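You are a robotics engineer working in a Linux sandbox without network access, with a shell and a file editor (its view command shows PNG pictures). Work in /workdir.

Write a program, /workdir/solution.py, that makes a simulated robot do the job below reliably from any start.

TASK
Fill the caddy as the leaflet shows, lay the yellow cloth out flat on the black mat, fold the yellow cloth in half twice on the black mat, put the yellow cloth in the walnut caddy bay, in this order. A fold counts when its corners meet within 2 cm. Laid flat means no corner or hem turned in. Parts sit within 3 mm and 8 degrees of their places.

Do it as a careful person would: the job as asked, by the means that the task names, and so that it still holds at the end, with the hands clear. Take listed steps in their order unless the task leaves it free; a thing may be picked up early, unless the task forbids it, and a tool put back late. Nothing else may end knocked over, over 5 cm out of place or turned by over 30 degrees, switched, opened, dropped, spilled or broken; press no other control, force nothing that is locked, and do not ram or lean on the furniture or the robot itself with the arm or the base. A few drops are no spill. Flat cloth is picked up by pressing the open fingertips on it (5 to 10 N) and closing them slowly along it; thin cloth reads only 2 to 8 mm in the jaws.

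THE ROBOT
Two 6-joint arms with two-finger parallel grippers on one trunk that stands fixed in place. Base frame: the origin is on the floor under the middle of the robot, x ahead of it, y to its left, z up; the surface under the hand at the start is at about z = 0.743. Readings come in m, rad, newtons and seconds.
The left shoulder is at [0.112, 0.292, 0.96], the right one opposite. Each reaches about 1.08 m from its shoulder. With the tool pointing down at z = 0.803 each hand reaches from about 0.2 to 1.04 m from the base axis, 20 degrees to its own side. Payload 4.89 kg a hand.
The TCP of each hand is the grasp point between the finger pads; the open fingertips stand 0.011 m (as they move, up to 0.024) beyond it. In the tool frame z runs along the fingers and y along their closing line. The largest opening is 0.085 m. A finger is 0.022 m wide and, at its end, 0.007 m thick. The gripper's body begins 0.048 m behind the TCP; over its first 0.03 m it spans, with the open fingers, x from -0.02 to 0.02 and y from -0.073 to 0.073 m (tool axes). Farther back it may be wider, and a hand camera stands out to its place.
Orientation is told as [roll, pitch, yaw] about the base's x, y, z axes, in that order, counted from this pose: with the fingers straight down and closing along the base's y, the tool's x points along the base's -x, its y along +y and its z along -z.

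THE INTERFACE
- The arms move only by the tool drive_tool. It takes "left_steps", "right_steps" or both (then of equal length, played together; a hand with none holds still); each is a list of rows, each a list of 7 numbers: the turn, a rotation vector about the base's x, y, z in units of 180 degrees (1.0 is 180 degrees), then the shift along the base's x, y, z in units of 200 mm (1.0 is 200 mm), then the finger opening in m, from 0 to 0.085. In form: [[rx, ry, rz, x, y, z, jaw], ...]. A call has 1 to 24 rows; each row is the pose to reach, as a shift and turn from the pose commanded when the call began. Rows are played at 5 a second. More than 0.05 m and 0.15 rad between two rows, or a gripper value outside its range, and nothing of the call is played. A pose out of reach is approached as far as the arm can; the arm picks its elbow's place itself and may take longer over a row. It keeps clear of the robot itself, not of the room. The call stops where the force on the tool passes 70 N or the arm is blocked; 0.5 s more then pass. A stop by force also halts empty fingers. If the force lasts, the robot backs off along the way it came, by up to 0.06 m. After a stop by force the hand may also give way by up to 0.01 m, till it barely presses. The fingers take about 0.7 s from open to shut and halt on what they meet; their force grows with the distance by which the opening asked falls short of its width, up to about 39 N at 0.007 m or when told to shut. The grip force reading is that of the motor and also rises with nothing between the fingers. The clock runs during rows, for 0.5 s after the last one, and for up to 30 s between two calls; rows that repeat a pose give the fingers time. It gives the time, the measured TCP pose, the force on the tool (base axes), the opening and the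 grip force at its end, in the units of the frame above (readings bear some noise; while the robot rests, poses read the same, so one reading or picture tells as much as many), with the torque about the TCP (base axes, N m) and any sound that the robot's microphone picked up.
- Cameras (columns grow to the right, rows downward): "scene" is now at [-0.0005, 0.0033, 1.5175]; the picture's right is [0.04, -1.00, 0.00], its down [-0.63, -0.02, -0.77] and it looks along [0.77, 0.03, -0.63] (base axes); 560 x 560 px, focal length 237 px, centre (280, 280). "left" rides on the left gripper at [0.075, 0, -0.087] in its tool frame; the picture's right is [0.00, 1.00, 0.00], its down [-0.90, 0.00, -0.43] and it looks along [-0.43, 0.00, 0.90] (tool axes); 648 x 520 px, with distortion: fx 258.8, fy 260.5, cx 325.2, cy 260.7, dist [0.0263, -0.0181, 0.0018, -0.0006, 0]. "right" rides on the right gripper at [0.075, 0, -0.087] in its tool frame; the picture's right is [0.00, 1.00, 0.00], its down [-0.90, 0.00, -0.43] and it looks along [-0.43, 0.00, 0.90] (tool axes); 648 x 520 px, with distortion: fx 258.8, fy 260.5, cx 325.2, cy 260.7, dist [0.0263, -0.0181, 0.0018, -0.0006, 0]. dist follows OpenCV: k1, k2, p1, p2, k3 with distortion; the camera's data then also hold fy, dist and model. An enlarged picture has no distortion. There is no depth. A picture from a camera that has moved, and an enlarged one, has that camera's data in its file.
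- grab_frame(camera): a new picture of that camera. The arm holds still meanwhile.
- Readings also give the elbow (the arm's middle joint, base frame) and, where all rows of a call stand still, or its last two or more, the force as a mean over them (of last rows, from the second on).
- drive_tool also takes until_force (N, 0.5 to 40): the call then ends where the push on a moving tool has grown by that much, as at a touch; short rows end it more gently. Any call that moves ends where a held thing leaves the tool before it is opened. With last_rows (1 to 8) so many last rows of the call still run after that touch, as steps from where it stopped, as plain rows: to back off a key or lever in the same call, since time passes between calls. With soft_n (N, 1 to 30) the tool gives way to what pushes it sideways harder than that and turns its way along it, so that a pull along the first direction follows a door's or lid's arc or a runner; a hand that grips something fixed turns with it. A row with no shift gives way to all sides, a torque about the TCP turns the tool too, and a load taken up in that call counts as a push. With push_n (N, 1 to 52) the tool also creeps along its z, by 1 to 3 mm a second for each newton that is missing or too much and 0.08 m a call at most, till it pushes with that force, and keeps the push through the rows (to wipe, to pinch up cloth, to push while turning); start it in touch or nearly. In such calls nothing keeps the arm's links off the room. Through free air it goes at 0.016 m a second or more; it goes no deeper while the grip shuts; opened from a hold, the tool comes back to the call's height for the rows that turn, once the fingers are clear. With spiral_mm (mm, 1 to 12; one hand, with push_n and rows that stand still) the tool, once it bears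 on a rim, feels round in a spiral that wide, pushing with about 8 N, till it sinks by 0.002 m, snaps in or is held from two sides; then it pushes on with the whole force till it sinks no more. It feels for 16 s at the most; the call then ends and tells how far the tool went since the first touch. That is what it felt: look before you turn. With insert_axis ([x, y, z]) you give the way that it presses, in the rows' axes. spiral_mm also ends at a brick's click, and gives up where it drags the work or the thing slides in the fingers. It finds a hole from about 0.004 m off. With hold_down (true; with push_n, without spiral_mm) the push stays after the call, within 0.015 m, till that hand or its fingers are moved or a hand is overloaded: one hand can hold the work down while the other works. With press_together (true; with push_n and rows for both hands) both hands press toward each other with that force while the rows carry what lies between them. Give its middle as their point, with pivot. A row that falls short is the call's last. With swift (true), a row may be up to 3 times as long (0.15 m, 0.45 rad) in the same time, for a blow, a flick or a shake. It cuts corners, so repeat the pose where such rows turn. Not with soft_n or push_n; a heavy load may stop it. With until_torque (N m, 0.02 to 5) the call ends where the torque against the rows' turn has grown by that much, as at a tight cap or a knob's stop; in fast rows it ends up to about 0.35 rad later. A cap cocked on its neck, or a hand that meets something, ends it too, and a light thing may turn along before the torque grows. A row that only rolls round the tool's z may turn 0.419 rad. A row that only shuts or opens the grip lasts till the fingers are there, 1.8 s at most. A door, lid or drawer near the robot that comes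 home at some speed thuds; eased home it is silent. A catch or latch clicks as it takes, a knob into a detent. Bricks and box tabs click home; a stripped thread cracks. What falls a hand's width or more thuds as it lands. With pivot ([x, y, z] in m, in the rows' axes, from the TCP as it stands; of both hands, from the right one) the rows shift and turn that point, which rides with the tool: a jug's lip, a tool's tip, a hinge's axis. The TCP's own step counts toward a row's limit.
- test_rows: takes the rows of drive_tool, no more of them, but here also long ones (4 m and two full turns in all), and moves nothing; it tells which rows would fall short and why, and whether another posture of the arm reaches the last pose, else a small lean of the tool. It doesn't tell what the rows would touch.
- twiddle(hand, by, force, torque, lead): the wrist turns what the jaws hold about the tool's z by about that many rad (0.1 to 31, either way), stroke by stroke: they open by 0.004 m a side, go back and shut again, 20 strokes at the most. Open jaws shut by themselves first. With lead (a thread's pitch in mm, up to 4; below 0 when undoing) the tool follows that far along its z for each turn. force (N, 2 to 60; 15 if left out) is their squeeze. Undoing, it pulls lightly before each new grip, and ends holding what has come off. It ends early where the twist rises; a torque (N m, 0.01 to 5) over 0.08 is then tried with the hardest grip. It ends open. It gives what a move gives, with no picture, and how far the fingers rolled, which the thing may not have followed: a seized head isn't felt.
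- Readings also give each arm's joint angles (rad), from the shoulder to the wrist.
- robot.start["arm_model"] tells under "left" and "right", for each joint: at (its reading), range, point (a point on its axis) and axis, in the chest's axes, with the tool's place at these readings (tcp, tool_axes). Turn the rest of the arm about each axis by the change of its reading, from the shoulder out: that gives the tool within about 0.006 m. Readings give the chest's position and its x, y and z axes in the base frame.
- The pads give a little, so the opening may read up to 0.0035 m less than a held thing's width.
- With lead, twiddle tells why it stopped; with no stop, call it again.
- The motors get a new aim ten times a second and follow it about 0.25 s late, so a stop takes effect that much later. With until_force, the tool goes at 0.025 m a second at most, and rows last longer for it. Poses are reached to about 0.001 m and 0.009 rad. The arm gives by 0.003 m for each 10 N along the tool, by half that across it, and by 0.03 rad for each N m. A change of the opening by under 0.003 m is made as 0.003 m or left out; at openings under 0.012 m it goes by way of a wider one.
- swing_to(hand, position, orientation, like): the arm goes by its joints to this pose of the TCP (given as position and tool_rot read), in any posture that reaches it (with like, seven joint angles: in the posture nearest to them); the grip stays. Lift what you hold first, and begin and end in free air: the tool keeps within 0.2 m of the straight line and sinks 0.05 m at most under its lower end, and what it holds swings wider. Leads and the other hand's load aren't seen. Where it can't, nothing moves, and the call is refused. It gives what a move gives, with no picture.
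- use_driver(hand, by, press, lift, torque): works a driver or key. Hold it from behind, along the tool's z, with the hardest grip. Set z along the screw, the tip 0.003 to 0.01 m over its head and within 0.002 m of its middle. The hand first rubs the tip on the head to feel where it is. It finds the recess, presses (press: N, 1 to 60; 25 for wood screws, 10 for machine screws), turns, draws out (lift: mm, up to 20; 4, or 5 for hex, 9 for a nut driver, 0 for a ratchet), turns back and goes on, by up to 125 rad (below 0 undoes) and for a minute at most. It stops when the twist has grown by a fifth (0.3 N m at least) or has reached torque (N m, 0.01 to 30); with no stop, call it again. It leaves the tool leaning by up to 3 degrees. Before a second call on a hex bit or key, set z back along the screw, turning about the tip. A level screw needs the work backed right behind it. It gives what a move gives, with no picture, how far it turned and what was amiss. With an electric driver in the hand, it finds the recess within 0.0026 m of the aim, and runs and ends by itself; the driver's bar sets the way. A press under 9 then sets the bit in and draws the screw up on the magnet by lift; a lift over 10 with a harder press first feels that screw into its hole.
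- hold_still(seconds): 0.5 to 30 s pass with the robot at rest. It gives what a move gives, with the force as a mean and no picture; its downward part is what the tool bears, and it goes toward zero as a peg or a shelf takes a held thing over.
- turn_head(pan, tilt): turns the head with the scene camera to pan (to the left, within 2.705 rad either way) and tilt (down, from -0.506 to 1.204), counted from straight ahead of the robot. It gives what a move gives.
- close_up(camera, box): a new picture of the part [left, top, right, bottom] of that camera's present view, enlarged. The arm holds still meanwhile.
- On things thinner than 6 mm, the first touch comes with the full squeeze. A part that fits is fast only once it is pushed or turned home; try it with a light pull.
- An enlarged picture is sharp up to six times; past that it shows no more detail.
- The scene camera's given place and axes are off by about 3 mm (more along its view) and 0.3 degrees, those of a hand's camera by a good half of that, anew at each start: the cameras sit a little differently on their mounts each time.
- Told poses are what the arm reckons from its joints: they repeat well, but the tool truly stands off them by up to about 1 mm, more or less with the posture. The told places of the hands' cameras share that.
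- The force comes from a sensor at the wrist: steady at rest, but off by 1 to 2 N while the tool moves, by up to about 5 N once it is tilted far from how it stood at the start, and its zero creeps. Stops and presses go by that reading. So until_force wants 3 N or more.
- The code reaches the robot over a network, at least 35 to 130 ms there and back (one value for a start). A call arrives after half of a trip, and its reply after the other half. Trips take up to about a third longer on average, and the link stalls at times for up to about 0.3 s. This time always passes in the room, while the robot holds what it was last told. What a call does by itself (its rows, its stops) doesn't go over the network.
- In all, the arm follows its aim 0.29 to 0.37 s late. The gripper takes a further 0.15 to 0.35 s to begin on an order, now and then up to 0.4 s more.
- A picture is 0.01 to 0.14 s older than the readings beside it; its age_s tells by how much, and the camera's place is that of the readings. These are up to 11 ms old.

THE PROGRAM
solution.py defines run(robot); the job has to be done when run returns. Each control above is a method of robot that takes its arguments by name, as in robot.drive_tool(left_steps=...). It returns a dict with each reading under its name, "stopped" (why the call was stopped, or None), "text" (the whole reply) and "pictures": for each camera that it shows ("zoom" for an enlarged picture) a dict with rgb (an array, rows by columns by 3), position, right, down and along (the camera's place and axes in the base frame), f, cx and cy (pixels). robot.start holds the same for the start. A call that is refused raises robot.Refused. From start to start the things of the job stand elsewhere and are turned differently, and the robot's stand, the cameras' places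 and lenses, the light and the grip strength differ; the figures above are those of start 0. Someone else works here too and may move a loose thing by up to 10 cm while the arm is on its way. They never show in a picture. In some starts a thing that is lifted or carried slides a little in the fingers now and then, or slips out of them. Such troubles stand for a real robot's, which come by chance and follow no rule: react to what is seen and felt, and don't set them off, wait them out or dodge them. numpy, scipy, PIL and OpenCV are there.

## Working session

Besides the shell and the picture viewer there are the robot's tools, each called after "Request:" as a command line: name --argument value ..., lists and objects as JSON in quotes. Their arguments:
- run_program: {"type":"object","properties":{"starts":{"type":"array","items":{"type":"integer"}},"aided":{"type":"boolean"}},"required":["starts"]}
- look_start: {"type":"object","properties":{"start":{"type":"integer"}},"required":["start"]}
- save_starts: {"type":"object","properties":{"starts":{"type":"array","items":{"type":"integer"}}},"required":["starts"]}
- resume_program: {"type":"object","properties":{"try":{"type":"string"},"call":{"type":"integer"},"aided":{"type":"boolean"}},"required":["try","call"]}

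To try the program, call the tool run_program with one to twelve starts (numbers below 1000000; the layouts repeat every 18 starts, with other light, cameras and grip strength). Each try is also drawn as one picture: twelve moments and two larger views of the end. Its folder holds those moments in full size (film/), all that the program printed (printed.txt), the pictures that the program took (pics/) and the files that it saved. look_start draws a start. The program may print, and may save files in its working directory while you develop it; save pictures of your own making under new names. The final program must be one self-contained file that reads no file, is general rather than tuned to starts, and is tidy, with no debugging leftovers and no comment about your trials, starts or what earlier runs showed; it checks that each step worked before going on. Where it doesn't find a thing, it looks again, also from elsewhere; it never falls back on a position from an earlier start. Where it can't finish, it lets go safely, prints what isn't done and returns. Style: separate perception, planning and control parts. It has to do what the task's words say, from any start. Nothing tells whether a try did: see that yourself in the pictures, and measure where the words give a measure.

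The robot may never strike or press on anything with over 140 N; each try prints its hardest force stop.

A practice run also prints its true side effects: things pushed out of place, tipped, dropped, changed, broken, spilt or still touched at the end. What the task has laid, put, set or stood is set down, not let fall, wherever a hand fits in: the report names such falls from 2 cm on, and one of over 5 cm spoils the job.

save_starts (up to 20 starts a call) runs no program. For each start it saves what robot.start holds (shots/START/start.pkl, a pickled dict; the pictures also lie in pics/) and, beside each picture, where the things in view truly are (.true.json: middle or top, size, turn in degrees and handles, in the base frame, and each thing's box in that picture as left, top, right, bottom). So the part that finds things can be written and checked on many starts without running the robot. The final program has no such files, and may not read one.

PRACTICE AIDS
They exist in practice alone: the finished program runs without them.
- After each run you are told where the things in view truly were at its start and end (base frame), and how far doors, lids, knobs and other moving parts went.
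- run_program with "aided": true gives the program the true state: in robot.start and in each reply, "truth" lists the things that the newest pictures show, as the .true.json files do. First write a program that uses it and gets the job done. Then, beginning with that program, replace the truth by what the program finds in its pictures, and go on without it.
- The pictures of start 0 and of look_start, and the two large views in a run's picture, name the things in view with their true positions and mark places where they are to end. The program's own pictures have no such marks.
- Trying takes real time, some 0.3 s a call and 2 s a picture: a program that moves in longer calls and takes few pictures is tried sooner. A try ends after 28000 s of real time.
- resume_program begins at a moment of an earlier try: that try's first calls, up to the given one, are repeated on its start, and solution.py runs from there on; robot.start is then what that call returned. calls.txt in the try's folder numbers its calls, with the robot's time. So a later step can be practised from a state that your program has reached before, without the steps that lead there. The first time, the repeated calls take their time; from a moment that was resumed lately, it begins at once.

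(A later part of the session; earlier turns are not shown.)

```bash
cd /workdir; cat src/e_parts.py src/d_survey.py; grep -n "def track_caddy" -A45 src/b2_see.py
```

```text
# =============================================================================
# The job, second stage: filling the caddy
# =============================================================================

OVERLOOK_Z = 1.07
HOVER = 0.022


def overlook(rig, hand, spot, yaw):
    """Brings a hand up and over, till its camera looks down on this spot."""
    pose = rig.arm[hand].leaning(at_height(np.asarray(spot[:2]) + 0.04 * heading(yaw), OVERLOOK_Z), yaw)
    rig.move({hand: [risen(rig, hand, OVERLOOK_Z - 0.02), pose]}, jaw=MAX_JAW, speed=0.24, spin=0.72, settle=2)


def survey(rig, world, wanted, fallen, hands, offset):
    """Finds these kinds of parts, the pen holder and whatever else stands on these hands' sides of the table."""
    mat = world.bench.mat
    areas = {hand: mat.to_base(corners_of((0.125, 0.27 * OUTWARD[hand]), (0.65, 0.7), TABLE_Z)) for hand in hands}
    step_aside(rig, *HANDS)
    views = [rig.zoom("scene", area) for area in areas.values()]
    for hand, area in areas.items():
        for x, y, yaw in ((-0.08, 0.44, -1.57), (0.2, 0.44, -1.57), (0.2, 0.28, 1.57), (-0.08, 0.28, 1.57), (0.0, 0.05, 1.57)):
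            overlook(rig, hand, mat.to_base([x + offset, (y - offset) * OUTWARD[hand], 0.0]), yaw * OUTWARD[hand])
            views.append(rig.zoom(hand, area))
        step_aside(rig, hand)
    evidences = [Evidence(view, world.bench) for view in views]
    for thing, evidence in itertools.product(world.seated, evidences):
        evidence.explain(thing)
    corners = np.vstack(list(areas.values()))
    grid = Grid(corners.min(0), corners.max(0), 0.004)
    world.loose = find_things(evidences, world.bench, grid, wanted + [HOLDER], fallen)
    world.leftover = leftover_points(evidences, world.bench, grid)
    note('survey', views=views, found=world.loose, bench=world.bench, leftover=world.leftover, seated=world.seated, wanted=wanted, fallen=fallen)


def find_parts(rig, world, first_hands, fallen=(), shift=0.0):
    """Surveys the table till the parts for all empty holes are found, from other places each time."""
    wanted = [hole.kind for hole in world.empty_holes]
    for hands, offset in ((first_hands, 0.0), (HANDS, 0.05), (HANDS, -0.05)):
        survey(rig, world, wanted, fallen, hands, offset + shift)
        found = [thing.kind for thing in world.loose]
        fallen = [*fallen, *(kind for kind in wanted if found.count(kind) < wanted.count(kind))]
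        if all(found.count(kind) == wanted.count(kind) for kind in wanted):
            return


def find_moved_caddy(rig, world):
    """Looks with the scene camera whether the caddy still stands where it stood."""
    step_aside(rig, *HANDS)
    known = world.bench.caddy
    seen = track_caddy(rig.zoom("scene", corners_of(known.p[:2], (0.52, 0.42), TABLE_Z)), known, world.empty_holes)
    note('tracked', shift=seen and (seen.p - known.p) * 1000)
    if seen and dist(seen.p, known.p) > 0.003:
        world.move_caddy(seen)


def travel(rig, world, hand, body, goal, but=None, **options):
    """Goes clear of everything to above a pose. Returns why it was stopped, or None."""
    way = route(rig.arm[hand], body, rig.aim[hand], goal, world.obstacles(but), world.bench)
    return rig.move({hand: way}, settle=1, **options) if way else "no clear way"


def look_closely(rig, world, hand, part):
    """The part as the hand's camera sees it now; None where it isn't near its place."""
    view = rig.zoom(hand, part.points(), margin=30)
    for other in world.loose + world.seated:
        if other is not part and other.kind is not HOLDER and dist(other.middle, view.pose.p) < dist(part.middle, view.pose.p):
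            view = view.hiding(silhouette(view, other.pose, pieces_of(other.kind), grow=3))
    evidence = Evidence(view, world.bench)
    seen = max((snap(guess, [evidence.view], level_moves(part), reaches=(0.004, 0.002, 0.001, 0.001))
                for guess in (part, refine(part, [evidence], level_moves(part), first=0.003, last=0.001))), key=lambda t: t.share)
    note('close', views=[view], found=[seen], bench=world.bench)
    return seen if seen.share > 0.33 and dist(seen.middle, part.middle) < 0.007 else None


def has_part(rig, hand):
    return rig.width(hand) > 0.004 and rig.reading[hand + "_grasp_force"] > 8


def pick_up(rig, world, plan):
    """Grips the part of a plan. Returns its pose in the tool frame, or None where it isn't held."""
    hand, part, body = plan.hand, plan.part, hand_body(plan.jaw)
    hover = plan.grasp.on(part.pose)
    hover = hover.raised(part.points()[:, 2].max() + 0.025 - body.lowest(hover))
    if travel(rig, world, hand, body, hover, jaw=plan.jaw) or rig.move({hand: hover}, speed=0.12, settle=2):
        return None
    seen = look_closely(rig, world, hand, part)
    if seen is None:
        return None
    part.pose = seen.pose
    pick = plan.grasp.on(part.pose)
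    rig.move({hand: pick.at_z(hover.p[2] - 0.015)}, settle=1)
    if not rig.move({hand: pick}, until_force=5, settle=1):
        rig.trim(hand, pick)
        rig.play({hand: [(pick, jaw) for jaw in (plan.grasp.width + 0.002, plan.grasp.width - 0.004, 0.0, 0.0)]})
        if -0.005 < rig.width(hand) - plan.grasp.width < 0.003:
            held = rig.pose(hand).inverse() @ part.pose @ level_pose(0, 0, plan.grasp.skew)
            return held.shifted(np.array([0.0, -held.to_base(plan.grasp.hold * UP)[1], 0.0]))
    let_go(rig, plan, plan.jaw)
    return None


def let_go(rig, plan, jaw):
    """Opens the hand and lifts it clear of the part."""
    hand = plan.hand
    rig.set_jaws([hand], jaw, rows=3)
    rise = plan.part.points()[:, 2].max() + 0.02 - hand_body(jaw).lowest(rig.aim[hand])
    rig.move({hand: rig.aim[hand].raised(max(rise, 0.02))}, speed=0.12)


def set_down(rig, hand, place):
    """Lowers what the hand holds till it rests."""
    if not rig.move({hand: place.raised(0.005)}, until_force=4):
        rig.move({hand: place.raised(-0.015)}, speed=0.007, until_force=3.5)


def insert(rig, hand, seat):
    """Feels what the hand holds into its hole. Returns whether it went all the way down."""
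    def left():
        return rig.pose(hand).p[2] - seat.p[2]

    above = seat.raised(HOLE_DEPTH + 0.004)
    if not rig.move({hand: above}, until_force=4, settle=1):
        rig.trim(hand, above)
        rig.move({hand: seat.raised(-0.005)}, speed=0.008, until_force=4)
    note('touch', rest=(rig.pose(hand).p - seat.p) * 1000)
    if has_part(rig, hand) and left() > 0.0015:
        rig.play({hand: [(rig.aim[hand], 0.0)] * 10}, push_n=9)
        note('push', rest=(rig.pose(hand).p - seat.p) * 1000)
    if has_part(rig, hand) and left() > HOLE_DEPTH - 0.004:
        rig.play({hand: [(rig.aim[hand], 0.0)] * 8}, push_n=9, spiral_mm=4, insert_axis=[0, 0, -1])
        note('spiral', rest=(rig.pose(hand).p - seat.p) * 1000, stopped=rig.reading['stopped'])
    return has_part(rig, hand) and abs(left()) < 0.002


def aim_at_hole(world, plan, view, seen):
    """Finds the caddy afresh in a picture taken over the hole, and moves the plan's goal with it."""
    for thing in world.seated + [seen]:
        view = view.hiding(silhouette(view, thing.pose, pieces_of(thing.kind), grow=8))
    caddy, share = fit_caddy(view, world.bench.caddy, [plan.hole] * 2 + world.empty_holes)
    note('caddy', shift=(caddy.p - world.bench.caddy.p) * 1000, share=round(share, 2))
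    if share > 0.5:
        plan.goal = caddy @ world.bench.caddy.inverse() @ plan.goal
        world.move_caddy(caddy)
    return share > 0.5


def bring(rig, world, plan, held):
    """Carries the part to over its goal and checks how it sits in the hand; one that has slid goes onto the mat.

    Returns its pose in the tool frame, or None where it was lost on the way.
    """
    hand, part = plan.hand, plan.part
    for _ in range(4):
        hover = (plan.goal @ held.inverse()).raised(HOVER + (HOLE_DEPTH if plan.hole else 0.0))
        stopped = travel(rig, world, hand, loaded_hand_body(plan.grasp.width, part.kind, held), hover, but=part, speed=0.18)
        if not stopped and rig.aim[hand].p[2] > hover.p[2] + 0.004:
            stopped = rig.move({hand: hover}, until_force=5, settle=1)
        note('carried', rig=rig, hand=hand, held=held, part=part, stopped=stopped)
        if not has_part(rig, hand):
            return None
        tool = rig.pose(hand)
        gripped = Thing(part.kind, tool @ held)
        view = rig.zoom(hand, np.vstack([gripped.points(), gripped.pose.p - 0.03 * UP]), margin=45)
        seen = find_in_hand(part.kind, view, tool, held)
        note('inhand', share=seen.share, d=(seen.middle - gripped.middle) @ tool.axes * 1000, tilt=np.degrees(dist(seen.pose.axes[:, 2], gripped.pose.axes[:, 2])), slid=has_slid(gripped.pose, seen, view.pose.p))
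        if has_slid(gripped.pose, seen, view.pose.p):
            held = tool.inverse() @ seen.pose
        elif not stopped and (plan.hole is None or aim_at_hole(world, plan, view, seen)):
            return held.shifted(np.array([0.0, tool.to_local(seen.pose.p)[1] - held.p[1], 0.0]) * (plan.hole is not None))
        restage(world, plan, tool @ held, upright=not stopped and plan.goal.axes[2, 2] > 0.95)
    return held


def restage(world, plan, pose, upright):
    """Makes a free place on the mat the goal of a part that is now at this pose."""
    axes = turn_between(pose.axes[:, 2], UP) @ pose.axes if upright else pose.axes
    plan.goal, plan.hole = resting_at(plan.part.kind, staging_spot(world, plan.part), axes), None


def carry_out(rig, world, plan):
    """Takes a part and sets it down. Returns whether it is known where all the parts now are."""
    hand, part = plan.hand, plan.part
    step_aside(rig, *(other for other in HANDS if other != hand))
    held = pick_up(rig, world, plan)
    if held is None:
        return False
    rig.move({hand: rig.aim[hand].raised(0.024)}, speed=0.04 if part.pose.p[2] > MAT_Z + 0.002 else 0.1)
    held = bring(rig, world, plan, held)
    if held is not None and plan.hole and not insert(rig, hand, plan.goal @ held.inverse()):
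        rig.move({hand: rig.aim[hand].raised(HOVER)}, speed=0.05)
        restage(world, plan, rig.pose(hand) @ held, upright=True)
        held = bring(rig, world, plan, held) if has_part(rig, hand) else None
    if held is not None and plan.hole is None:
        set_down(rig, hand, plan.goal @ held.inverse())
    if held is None or not has_part(rig, hand):
        rig.move({hand: risen(rig, hand, TRAVEL_Z)})
        return False
    part.pose, part.tumbled = Pose(at_height((rig.pose(hand) @ held).p, plan.goal.p[2]), plan.goal.axes), False
    let_go(rig, plan, plan.release_jaw)
    note('put', rig=rig, hand=hand, part=part, goal=plan.goal)
    if plan.hole:
        world.seat(part, plan.hole)
    return True


def make_room(rig, world, part, attempt):
    """Draws a part that can't be gripped away from what is in the way. Returns whether there was a way to do that."""
    options = list(itertools.islice(plan_nudges(rig.arm, part, world), 1 + attempt // 3))
    if not options:
        return False
    hand, press = options[-1]
    note('nudge', hand=hand, at=fingertips(press.pose), shift=press.shift)
    step_aside(rig, *(other for other in HANDS if other != hand))
    if not travel(rig, world, hand, hand_body(0.0), press.pose.raised(0.04), jaw=0.0):
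        stroke(rig, {hand: press})
    return True


def choose_move(arms, parts, hole, world):
    plans = filter(None, (plan_next_move(arms, part, hole, world) for part in parts))
    return min(plans, key=lambda plan: (plan.hole is None, plan.cost), default=None)


def fill_hole(rig, world, hole):
    """Sets a part into this hole, looking for the parts afresh whenever one is not where it was expected."""
    for attempt in range(14):
        parts = [part for part in world.loose if part.kind is hole.kind]
        plan = choose_move(rig.arm, parts, hole, world)
        if parts and plan is None and not any(make_room(rig, world, part, attempt) for part in parts):
            world.leftover = world.leftover[:0]
            plan = choose_move(rig.arm, parts, hole, world)
        note('plan', name=hole.kind.name, plan=plan and (plan.hand, plan.hole is not None, round(plan.cost, 2), plan.jaw))
        meant_for_hole = plan is not None and plan.hole is not None
        if plan is None or not carry_out(rig, world, plan):
            find_parts(rig, world, HANDS, [hole.kind], 0.02 * (attempt % 3 - 1))
            if not parts and not any(part.kind is hole.kind for part in world.loose):
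                raise Unfinished(f"the {hole.kind.name} was not found")
        elif hole not in world.empty_holes:
            return
        elif meant_for_hole:
            find_moved_caddy(rig, world)
    raise Unfinished(f"the {hole.kind.name} could not be set into its hole")


def fill_caddy(rig, world):
    find_parts(rig, world, [LEFT])
    for hole in HOLES:
        fill_hole(rig, world, hole)
    world.leftover = world.leftover[:0]
    note('filled')


# =============================================================================
# The job, first stage: finding the fixed things and calibrating the cameras
# =============================================================================

TRAVEL_Z = 0.92


class Unfinished(Exception):
    """A step could not be done."""


@dataclass
class Bench:
    """The level poses of the things that stay where they are."""
    mat: Pose
    caddy: Pose
    leaflet: Pose


def rest_pose(hand):
    """A pose beside the work, out of the scene camera's way."""
    return Pose(np.array([0.48, 0.5 * OUTWARD[hand], 1.06]), tool_axes())


def lifted_to(arm, pose, z):
    """The pose at this height, leaning as the reach asks."""
    return arm.leaning(at_height(pose.p, z), *yaw_and_lean(pose.axes), spare=0.003)


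def risen(rig, hand, z):
    """The hand's pose raised to at least this height."""
    return lifted_to(rig.arm[hand], rig.aim[hand], max(rig.aim[hand].p[2], z))


def step_aside(rig, *hands):
    hands = [hand for hand in hands if dist(rig.aim[hand].p, rest_pose(hand).p) > 0.01]
    if hands:
        rig.move({hand: [risen(rig, hand, TRAVEL_Z), rest_pose(hand)] for hand in hands}, speed=0.24)


def balance_on_mat(view, mat):
    """The gains that make the mat grey in this picture."""
    pixels = view.project(mat.to_base(Grid.around((0, 0), MAT_SIDE / 2 - 0.02, 0.01).points(MAT_Z)))
    return grey_gain(sample(view.rgb.astype(np.float32), pixels[view.shows(pixels)]))


def find_bench(rig):
    """Finds mat, caddy and leaflet with the scene camera, turning the head if one of them is not seen."""
    pan, tilt = rig.reading["head pan, tilt"]
    for glance in (None, (0.0, 0.8), (0.3, 0.7), (-0.3, 0.7), (0.0, 1.0), (pan, tilt)):
        if glance:
            rig.turn_head(*glance)
        view = rig.zoom("scene", corners_of((0.8, 0.0), (0.9, 1.0), TABLE_Z))
        mat = find_mat(view)
        if mat is None:
            continue
        view.gain = rig.gains["scene"] = balance_on_mat(view, mat)
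        caddy, leaflet = find_caddy(view), find_leaflet(view, mat)
        if caddy is not None and leaflet is not None:
            return Bench(mat, caddy, leaflet)
    raise Unfinished("the mat, the caddy or the leaflet was not found")


def calibrate(rig, bench):
    """Looks at the caddy's holes and the mat's edges from all round, and fits the cameras' mounts to that."""
    holes = bench.caddy.to_base([0.06, 0.0, CADDY_Z + 0.11])
    corner = bench.mat.to_base([-0.06, 0.06, MAT_Z + 0.25])
    whole_caddy = bench.caddy.to_base(corners_of((0, 0), CADDY_SIZE, CADDY_Z))
    whole_mat = bench.mat.to_base(corners_of((0, 0), (MAT_SIDE, MAT_SIDE), MAT_Z))
    scene = rig.zoom("scene", np.vstack([whole_caddy, whole_mat]), margin=6)
    views = {"mat": [scene], "caddy": [scene]}
    for yaw in (-2.2, -0.9, 0.0, 0.9, 2.2):
        rig.move({RIGHT: rig.arm[RIGHT].leaning(holes, yaw), LEFT: rig.arm[LEFT].leaning(corner, yaw - 0.4)}, settle=2)
        views["caddy"].append(rig.zoom(RIGHT, whole_caddy, margin=10))
        views["mat"].append(rig.zoom(LEFT, whole_mat, margin=10))
    rig.move({RIGHT: rig.arm[RIGHT].leaning(bench.mat.to_base([-0.04, -0.1, MAT_Z + 0.28]), 0.0),
              LEFT: rest_pose(LEFT)}, settle=2)
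    both = rig.zoom(RIGHT, np.vstack([whole_caddy, whole_mat]))
    sightings = [(view, "mat", *mat_outline(bench.mat, view.pose.p)) for view in views["mat"] + [both]]
    sightings += [(view, "caddy", *caddy_outline(HOLES)) for view in views["caddy"] + [both]]
    poses, rig.errors, shares = adjust(sightings, *first_fit(sightings, {"mat": bench.mat, "caddy": bench.caddy}))
    bench.mat, bench.caddy = poses["mat"], poses["caddy"]
    rig.gains[LEFT] = balance_on_mat(views["mat"][3], bench.mat)
    rig.gains[RIGHT] = balance_on_mat(both, bench.mat)
    return shares


def set_up(rig):
    """Finds the fixed things, with the cameras calibrated on them."""
    for _ in range(3):
        step_aside(rig, *HANDS)
        rig.errors = {}
        bench = find_bench(rig)
        shares = calibrate(rig, bench)
        note('calibrated', shares=np.round(shares, 2))
        if np.median(shares) > 0.8:
            step_aside(rig, *HANDS)
            behind = bench.mat.to_base(corners_of((0.3, -0.03), (0.4, 0.8), TABLE_Z))
            bench.leaflet = find_leaflet(rig.zoom("scene", behind), bench.mat) or bench.leaflet
            note('bench', mat=bench.mat.p, caddy=bench.caddy.p, leaflet=bench.leaflet.p, yaw=np.degrees(bearing(bench.leaflet.axes[:, 0])))
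            return bench
    raise Unfinished("the cameras could not be calibrated on the mat and the caddy")
247:def track_caddy(view, caddy, holes):
248-    """The caddy at this pose or within a hand's width of it; None where it isn't plainly seen."""
249-    searches = [(0.0, 0.003, 0.001)] + [(yaw, 0.11, 0.002) for yaw in sorted(np.linspace(-0.3, 0.3, 13), key=abs)]
250-    fits = (fit_caddy(view, slid(caddy, (0, 0, yaw)), holes, reach, step) for yaw, reach, step in searches)
251-    return next((pose for pose, share in fits if share > 0.7), None)
252-
253-
254-def silhouette(view, pose, pieces, grow=0):
255-    """The picture mask of convex pieces at a pose."""
256-    mask = np.zeros(view.rgb.shape[:2], np.uint8)
257-    for piece in pieces:
258-        hull = cv2.convexHull(np.clip(view.project(pose.to_base(piece)), -4000, 4000).astype(np.float32))
259-        cv2.fillConvexPoly(mask, np.round(hull * 8).astype(np.int32), 1, shift=3)
260-    return cv2.dilate(mask, np.ones((2 * grow + 1,) * 2, np.uint8)) if grow else mask
261-
262-
263-def own_hand_mask(view, tool, jaw):
264-    """Where a hand's camera sees that hand."""
265-    base = slab(0.041, [(-0.066, -0.045, 0.045), (-0.095, -0.06, 0.06)])
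266-    return silhouette(view, tool, finger_pieces(jaw) + [base], grow=int(0.025 * view.focal[0]))
```

```bash
cd /workdir; sed -n '/^class Press/,$p' src/b9z_plan_cloth.py; cat dev.py; cat src/b1_kit.py | head -60
```

```text
class Press:
    """Shut fingertips pressed on the cloth at a pose, over cloth this high, and drawn along by a shift.

    The part of the shift that tautens the cloth comes first.
    """
    pose: Pose
    top: float
    shift: np.ndarray
    tautening: np.ndarray
    cost: float


def press_at(arm, obstacles, point, top, shift, tautening=(0.0, 0.0)):
    """The best way for a hand to press at a point under cloth this high, and to draw it by a shift; or None."""
    presses, shift = [], at_height(shift, 0.0)
    for yaw in bearing(shift) + np.arange(4) * np.pi / 2:
        ends = [fingertip_pose(arm, (point + share * shift)[:2], point[2], yaw, 0.0) for share in (0, 1)]
        if all(ends):
            share = int(strain(arm, ends[1]) > strain(arm, ends[0]))
            pose = ends[share].shifted(-share * shift)
            if all(room(arm, hand_body(0.0), pose.shifted(shift * k), obstacles) > 0.004 for k in (0, 1)):
                facing = abs(np.cos(yaw - bearing(shift))) + 0.3 * np.sin(yaw) * np.sign(arm.base[1])
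                presses.append(Press(pose, top, shift, at_height(tautening, 0.0), 3 * strain(arm, pose) + 0.3 * facing))
    return min(presses, key=lambda press: press.cost, default=None)


def press_near(arm, relief, obstacles, point, shift, tautening=(0.0, 0.0)):
    """The best way for a hand to press on the cloth just inside its edge near a point, and draw it by a shift; or None."""
    spots, way = Grid.around(point, 0.045, 0.002).points(0.0)[..., :2].reshape(-1, 2), unit(shift)
    under = footprints(spots, way, 0.0, 0.001)
    bites = relief.at(relief.mask, spots[:, None] + np.outer(np.arange(0.001, 0.06, 0.002), way)).sum(1) * 0.002
    tops = relief.at(cv2.dilate(relief.height, disc(2)), under).max((1, 2))
    costs = np.abs(bites - 0.013) / 0.008 + np.linalg.norm(spots - point, axis=1) / 0.02 + tops / 0.012
    costs[relief.at(relief.mask, under).min((1, 2)) < 0.5] = np.inf
    best = np.argmin(costs)
    foot = at_height(spots[best], relief.at(relief.ground, spots[best]))
    press = press_at(arm, obstacles, foot, tops[best], shift, tautening) if np.isfinite(costs[best]) else None
    return press and replace(press, cost=press.cost + costs[best])


def plan_presses(arms, relief, choices, obstacles):
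    """The best way for both hands to make one of these choices, each a cost and two (point, shift) pairs; or None."""
    plans = []
    for (cost, *jobs), hands in itertools.product(choices, (HANDS, HANDS[::-1])):
        presses = {hand: press_near(arms[hand], relief, obstacles, *job) for hand, job in zip(hands, jobs)}
        if all(presses.values()) and all(
                capsule_gap(*(arms[hand].capsules(press.pose.shifted(press.shift * share), 0.0) for hand, press in presses.items())) > 0.02
                for share in (0, 1)):
            plans.append((cost + sum(press.cost for press in presses.values()), presses))
    return min(plans, key=lambda plan: plan[0], default=(0, None))[1]


def plan_stroke(arms, relief, square, obstacles):
    """Presses that draw out the side of the cloth that falls shortest, or one place of it against a hold."""
    side = np.argmax(np.sort(square.gaps, axis=1)[:, 14:].mean(1))
    ends, outward = [side, (side + 1) % 4], square.outward(side)
    lacks = square.corners - square.tips
    middle = square.gaps[side, 10:31].max()
    if min(lacks[ends] @ outward) > 0.015:
        jobs = []
        for k, sideways in zip(ends, (-across(outward), across(outward))):
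            tautening = sideways * (max(0.0, lacks[k] @ sideways) + 0.004)
            shift = outward * (lacks[k] @ outward + 0.012) + tautening + 0.003 * sideways
            jobs.append((square.tips[k] - 0.024 * sideways, shift, tautening))
        presses = plan_presses(arms, relief, [(0.0, *jobs)], obstacles)
        if presses:
            return presses
    worst = np.argmax(np.linalg.norm(lacks, axis=1))
    point, lack = square.tips[worst], lacks[worst]
    if middle > np.linalg.norm(lack):
        goal = np.linspace(*square.corners[ends], 41)[10 + np.argmax(square.gaps[side, 10:31])]
        point, lack = goal - outward * middle, outward * middle
    holds = (square.tips + np.roll(square.tips, 1, 0)) / 2
    choices = [(8 * (1 + unit(hold - point) @ unit(lack)), (point, lack + 0.006 * unit(lack)), (hold, 0.001 * unit(hold - point)))
               for hold in (*square.tips, *holds) if unit(hold - point) @ unit(lack) < -0.5 and dist(hold, point) > 0.18]
    return plan_presses(arms, relief, choices, obstacles)


def plan_centring(arms, relief, square, mat, obstacles):
    """Presses that draw the flat cloth to the middle of the mat by its two leading corners."""
    shift = mat.p[:2] - square.pose.p[:2]
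    choices = [(-8 * square.outward(side) @ unit(shift), *((square.tips[k], shift) for k in (side, (side + 1) % 4)))
               for side in range(4) if square.outward(side) @ unit(shift) > 0.3]
    return plan_presses(arms, relief, choices, obstacles)
"""dev harness: loads src/*.py into one namespace and wraps the robot with logging"""
import glob, time, pickle, os, sys, json
import numpy as np
from PIL import Image
for _f in sorted(glob.glob('/workdir/src/*.py')):
    exec(compile(open(_f).read(), _f, 'exec'), globals())
np.set_printoptions(precision=4, suppress=True, linewidth=200)
_LOG=None; T0=time.time(); CAP=[0]
def log(*a):
    global _LOG
    if _LOG is None: _LOG=open('log.txt','a')
    print(*a,file=_LOG,flush=True)
class Spy:
    def __init__(s,robot,start=None):
        s.r=robot; s.Refused=robot.Refused; s.start=robot.start; s.truth=robot.start.get('truth'); s.n=0; s.things={}
        s.note(robot.start)
        if 'arm_model' not in s.start or len(s.start['pictures'])<3:
            st=dict(robot.hold_still(seconds=0.5)); st['arm_model']=pickle.load(open('/workdir/shots/0/start.pkl','rb'))['arm_model']
            st['pictures']={}
            for c in ('scene','left','right'):
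                r=robot.grab_frame(camera=c); st['pictures'][c]=r['pictures'][c]; s.note(r)
            s.start=st
    def note(s,r):
        if r.get('truth'):
            s.truth=r['truth']
            for t in s.truth: s.things[t['name']]=t
    def __getattr__(s,name):
        def f(**kw):
            if CAP[0] and time.time()-T0>CAP[0]*60: CAP[0]=0; raise Unfinished('wall cap')
            t=time.time(); r=getattr(s.r,name)(**kw); s.n+=1; s.note(r)
            m=f"#{s.n} {name} real {time.time()-t:.1f} t={r.get('time')}"
            m+=' '+str({k:v for k,v in kw.items() if 'steps' not in k})
            for h in ('left','right'):
                if (h+'_steps' in kw or name=='hold_still') and name!='test_rows':
                    m+=f" | {h} n={len(kw.get(h+'_steps',[]))} {r[h+'_position']} {r[h+'_tool_rot']} w={r[h+'_width']} g={r[h+'_grasp_force']} F={r[h+'_wrist_force']}"
            if r.get('stopped'): m+=' STOP '+r['stopped'][:90]
            extra=[k for k in r if k not in KNOWN and not k.startswith(('left','right','chest')) and 'times;' not in k]
            if extra and name!='test_rows': m+=' EXTRA '+str({k:r[k] for k in extra})
            if name=='test_rows': m+=' '+r['text'][:300]
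            log(m); return r
        return f
KNOWN={'stopped','text','time','head pan, tilt','truth','pictures','taken'}
_N=[0]
def save(img,tag=''):
    img=np.ascontiguousarray(img).copy()
    if tag: cv2.putText(img,tag,(5,img.shape[0]-8),0,0.6,(0,255,255),1)
    Image.fromarray(img).save(f'v{_N[0]:03d}.png'); _N[0]+=1
def load_view(png):
    d=json.load(open(png[:-4]+'.json')); d['rgb']=np.array(Image.open(png).convert('RGB')); return View(d,os.path.basename(png)[4:-4])
def log_sightings(s,b): pickle.dump((s,b),open('sight.pkl','wb'))
def draw_pieces(v,pose,pieces,img=None,col=(255,0,0)):
    img=v.rgb.copy() if img is None else img
    for p in pieces:
        h=cv2.convexHull(np.clip(v.project(pose.to_base(p)),-4000,4000).astype(np.float32)); cv2.polylines(img,[np.round(h*8).astype(np.int32)],True,col,1,cv2.LINE_AA,3)
    return img
NAMES={'table oil bottle':OIL,'wood soap bottle':SOAP,'touch up pen':PEN,'cork block':CORK,'wax tin':TIN,'wax applicator':APPLICATOR,'filler stick':STICK,'pen holder':HOLDER}
BENCH=[None]; LOOK=[True]; SPY=[None]; _K=[0]
def nearest_true(kind,p):
    c=[t for t in (SPY[0].truth or []) if NAMES.get(t['name']) is kind]
    return min(c,key=lambda t:dist(t['centre'],p)) if c else None
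def vs_truth(th):
    t=nearest_true(th.kind,th.middle)
    if t is None: return 'no truth'
    return f"true-est {((t['centre']-th.middle)*1000).round(1)} tilt {t.get('tilt')} yaw {t.get('yaw')} (est {np.degrees(bearing(th.pose.axes[:,0])):.0f})"
def note(tag,**k):
    aided=SPY[0] is not None and SPY[0].truth is not None
    cl=SPY[0].things.get('yellow cloth') if aided else None
    if 'dump' in k: pickle.dump(k.pop('dump'),open(f'd{_K[0]:03d}_{tag}.pkl','wb'))
    if 'picture' in k: save(cv2.resize(k.pop('picture').rgb,(420,420),interpolation=cv2.INTER_AREA),tag); k['@']=SPY[0].n
    if tag=='look':
        if k['on']: save(cv2.resize(k['rig_'].zoom('scene',k['box']).rgb,(420,420),interpolation=cv2.INTER_AREA),k['what'])
    elif tag=='keep':
        v=k['rig_'].zoom('scene',k['box']); cl=SPY[0].things.get('yellow cloth')
        pickle.dump((v,k['frame'],cl),open(f"k{_N[0]:03d}_{k['what']}.pkl",'wb'))
        if k['what']!='flat': save(cv2.resize(v.rgb,(420,420),interpolation=cv2.INTER_AREA),k['what'])
        else: _N[0]+=1
    elif 'relief' in k:
        r=k.pop('relief'); C=k.pop('corners',()); P=k.pop('pinches',()); PR=k.pop('presses',None) or {}
        pickle.dump((r.views,r.grid.low+r.grid.step*r.grid.shape[0]/2,r.grid.step*r.grid.shape[0]/2,BENCH[0],cl),open(f'n{_K[0]:03d}_{tag}.pkl','wb'))
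        a,b=relief_image(r,C,cl,P,f"{_K[0]} {tag} {r.share:.2f}",presses=PR.values())
        Image.fromarray(a).save(f'v{_N[0]:03d}.png'); Image.fromarray(b).save(f'h{_N[0]:03d}.png'); _N[0]+=1
        log('>>',_K[0],tag,round(r.share,2),[round(c.flaw,1) for c in C[:4]],k,brief() if tag in ('folded','stowed','smoothed') else '','@',SPY[0].n); _K[0]+=1
    elif 'look' in k:
        rig=k.pop('look'); c=(rig.pose(LEFT).p+rig.pose(RIGHT).p)/2-0.15*UP
        if LOOK[0]: save(cv2.resize(rig.zoom('scene',c+0.22*np.array([[0,1,1],[0,-1,-1]])).rgb,(420,420),interpolation=cv2.INTER_AREA),f"{tag} {k.get('span',0):.3f}")
        log('>>',tag,k)
    elif 'views' in k:
        pickle.dump((k,SPY[0].truth),open(f'n{_K[0]:03d}_{tag}.pkl','wb'))
        v=k['views'][min(3,len(k['views'])-1)]; o=v.rgb.copy()
        for f in k.get('found',[]):
            draw_pieces(v,f.pose,pieces_of(f.kind),o); log('>>',_K[0],tag,f.kind.name,'TUMBLED' if f.tumbled else 'up' if f.upright else 'LYING',f.middle,round(f.gain),round(f.quality,2),round(f.share,2),vs_truth(f) if aided else '')
        for q in v.project(k['leftover']) if 'leftover' in k else []: cv2.circle(o,tuple(int(x) for x in np.clip(q,-9,999)),0,(255,0,255),-1)
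        Image.fromarray(o).save(f'n{_K[0]:03d}_{tag}.jpg'); _K[0]+=1
    elif 'rig' in k:
        rig=k.pop('rig'); part=k.pop('part'); h=k['hand']
        th=Thing(part.kind,rig.pose(h)@k.pop('held')) if 'held' in k else part
        if aided and tag!='picked':
            v=rig.zoom(h,th.points(),30); pickle.dump((v,th,rig.pose(h),rig.width(h),SPY[0].truth),open(f'n{_K[0]:03d}_{tag}.pkl','wb'))
            Image.fromarray(draw_pieces(v,th.pose,pieces_of(th.kind))).save(f'n{_K[0]:03d}_{tag}.jpg'); _K[0]+=1
        g=k.pop('goal',None)
        log('>>',_K[0]-1,tag,part.kind.name,k,'w',rig.width(h),vs_truth(th) if aided and tag!='picked' else '', ('goal '+vs_truth(Thing(part.kind,g))) if g and aided else '')
    elif 'view' in k:
        Image.fromarray(cv2.resize(k.pop('view').rgb,(420,340),interpolation=cv2.INTER_AREA)).save(f'c{_N[0]:03d}_{SPY[0].n}.png'); log('>>',tag,k,'@',SPY[0].n)
    else: log('>>',tag,k)
def begin(robot):
    SPY[0]=Spy(robot); return Rig(SPY[0])
def relief_image(r,corners=(),truth=None,pinches=(),tag='',px=420,presses=()):
    g=r.grid; P=g.points(0.0); P[...,2]=r.ground+r.height
    o=sample(r.views[0].rgb,r.views[0].project(P)).copy()
    hc=cv2.applyColorMap(np.clip(r.height/0.03*255,0,255).astype(np.uint8),cv2.COLORMAP_TURBO)[...,::-1]*r.mask[...,None]
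    hc[~r.seen]=(60,60,60)
    out=[]
    for im in (o,hc):
        k=px/im.shape[0]; im=cv2.resize(np.ascontiguousarray(im[::-1,::-1]),(px,px),interpolation=cv2.INTER_LINEAR)
        q=lambda xy:tuple(int(round(v)) for v in (np.array(g.shape[::-1])-0.5-g.to_pixels(xy))*k)
        if im is not None and len(out)==0:
            for c in corners:
                for e in c.edges: cv2.line(im,q(c.tip),q(c.tip+e*0.025),(0,255,0),1)
                cv2.putText(im,f'{c.flaw:.1f}',q(c.tip-c.inward*0.022+(-0.005,0.014)),0,0.42,(255,255,255),1)
            for p in pinches: cv2.line(im,q(p.spot-p.closing*p.jaw/2),q(p.spot+p.closing*p.jaw/2),(0,0,255),2)
            for p in presses: t=fingertips(p.pose); cv2.circle(im,q(t),7,(255,0,255),2); cv2.line(im,q(t),q(t+p.shift),(255,0,255),2)
            cv2.putText(im,tag,(4,px-6),0,0.9,(0,255,255),2)
        if truth is not None:
            for n,c in enumerate(truth['own_corners']): cv2.circle(im,q(c[:2]),4,(255,0,0),-1)
        out.append(im)
    return out

def cloth_world(rig):
    """quick start for cloth trials: calibrate, no parts; keeps the calibration for resumes"""
    key='/workdir/pics/cal_%s.pkl'%os.path.basename(os.getcwd()).split('start')[1]
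    if rig.reading['time']>5 and os.path.exists(key): b,rig.errors,rig.gains=pickle.load(open(key,'rb'))
    else:
        b=set_up(rig); pickle.dump((b,rig.errors,rig.gains),open(key,'wb'))
    for h in HANDS:
        if rig.reading[h+'_grasp_force']>10: rig.jaw[h]=0
    BENCH[0]=b; w=World(b)
    for hole in HOLES: w.seat(Thing(hole.kind,seats(hole,b.caddy)[0]),hole)
    return w
def brief():
    cl=SPY[0].things.get('yellow cloth')
    if not cl: return ''
    C=np.array(cl['own_corners']); m=at_height(BENCH[0].mat.p,MAT_Z)
    return 'spread %d: '%round(max(dist(a[:2],b[:2]) for a in C for b in C)*1000)+' '.join('%d,%d,%d'%tuple(np.round((c-m)*1000)) for c in C)


# =============================================================================
# What the things of the job look like, and where the leaflet puts the parts
# =============================================================================

TABLE_Z = 0.740
MAT_Z = 0.743
MAT_SIDE = 0.37
CADDY_Z = 0.774
CADDY_SIZE = (0.324, 0.220)
HOLE_DEPTH = 0.016
BAY_Z = 0.746
BAY_CENTRE = (-0.056, 0.0)
BAY_SIZE = (0.196, 0.204)
LEAFLET_SIZE = (0.193, 0.42, 0.265)
PEN_SOCKET = (0.066, 0.0, 0.008)
CLOTH_SIDE = 0.295

# Colours are mixtures of (share, mean, spread) in redness, blueness and log brightness against the table nearby.
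MAT_DARKER = 0.5
GROUND = {
    "table": [(0.75, (0.0, 0.0, 0.0), (0.025, 0.02, 0.12)), (0.25, (0.05, -0.02, -0.25), (0.08, 0.04, 0.4))],
    "mat": [(0.8, (0.0, 0.0, -0.5), (0.016, 0.016, 0.11)), (0.2, (0.0, 0.0, -0.9), (0.03, 0.03, 0.45))],
}
PAINTS = {
    "amber": [(0.7, (0.45, -0.82, -0.44), (0.06, 0.2, 0.35)), (0.3, (0.22, -0.36, -0.4), (0.1, 0.13, 0.4))],
    "beech": [(1.0, (0.19, -0.32, 0.17), (0.04, 0.05, 0.25))],
    "black": [(0.8, (-0.03, 0.0, -0.8), (0.04, 0.04, 0.4)), (0.2, (-0.02, 0.01, 0.3), (0.04, 0.04, 0.45))],
    "blue": [(1.0, (-0.31, 0.44, -0.33), (0.11, 0.14, 0.35))],
    "cork": [(1.0, (0.25, -0.43, -0.07), (0.04, 0.06, 0.32))],
    "felt": [(1.0, (-0.05, -0.06, -0.4), (0.06, 0.05, 0.25))],
    "green": [(1.0, (-0.47, -0.28, 0.08), (0.11, 0.07, 0.28))],
    "lid": [(0.4, (-0.08, -0.24, 0.05), (0.09, 0.11, 0.25)), (0.4, (-0.37, -0.22, -0.25), (0.08, 0.05, 0.22)),
            (0.2, (-0.05, -0.01, 0.62), (0.05, 0.06, 0.3))],
    "mint": [(0.75, (-0.13, -0.12, 0.12), (0.04, 0.04, 0.3)), (0.25, (-0.21, -0.1, -0.25), (0.03, 0.03, 0.25))],
    "olive": [(0.7, (-0.1, -0.45, -0.45), (0.06, 0.07, 0.27)), (0.3, (-0.16, -0.24, -0.43), (0.06, 0.08, 0.25))],
    "pine": [(1.0, (0.09, -0.26, 0.43), (0.04, 0.04, 0.25))],
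    "umber": [(0.45, (0.15, -0.18, -1.1), (0.06, 0.05, 0.35)), (0.3, (0.03, -0.07, -0.5), (0.07, 0.04, 0.4)),
              (0.25, (0.26, -0.23, -1.05), (0.045, 0.045, 0.27))],
    "white": [(0.45, (-0.03, -0.06, 0.3), (0.04, 0.04, 0.3)), (0.35, (0.04, -0.15, 0.25), (0.04, 0.04, 0.3)),
              (0.2, (-0.1, -0.02, -0.1), (0.025, 0.025, 0.3))],
    "cloth": [(0.7, (0.19, -0.95, 0.4), (0.04, 0.07, 0.25)), (0.3, (0.18, -0.78, 0.0), (0.06, 0.17, 0.55))],
    "walnut": [(1.0, (0.2, -0.22, -0.25), (0.035, 0.04, 0.3))],
}


@dataclass(frozen=True)
class Kind:
    """A kind of thing that stands on the origin of its frame.

    profile: from the foot up, (height, size of the section there, paint of the band below), in mm; a round section
    has one size and a square one two. hold: the height at which it is gripped, and bite: how far the fingertips
    reach beyond that point.
    """
    name: str
    profile: tuple
    top: str
    hold: float = 0.0
    bite: float = 0.0
```

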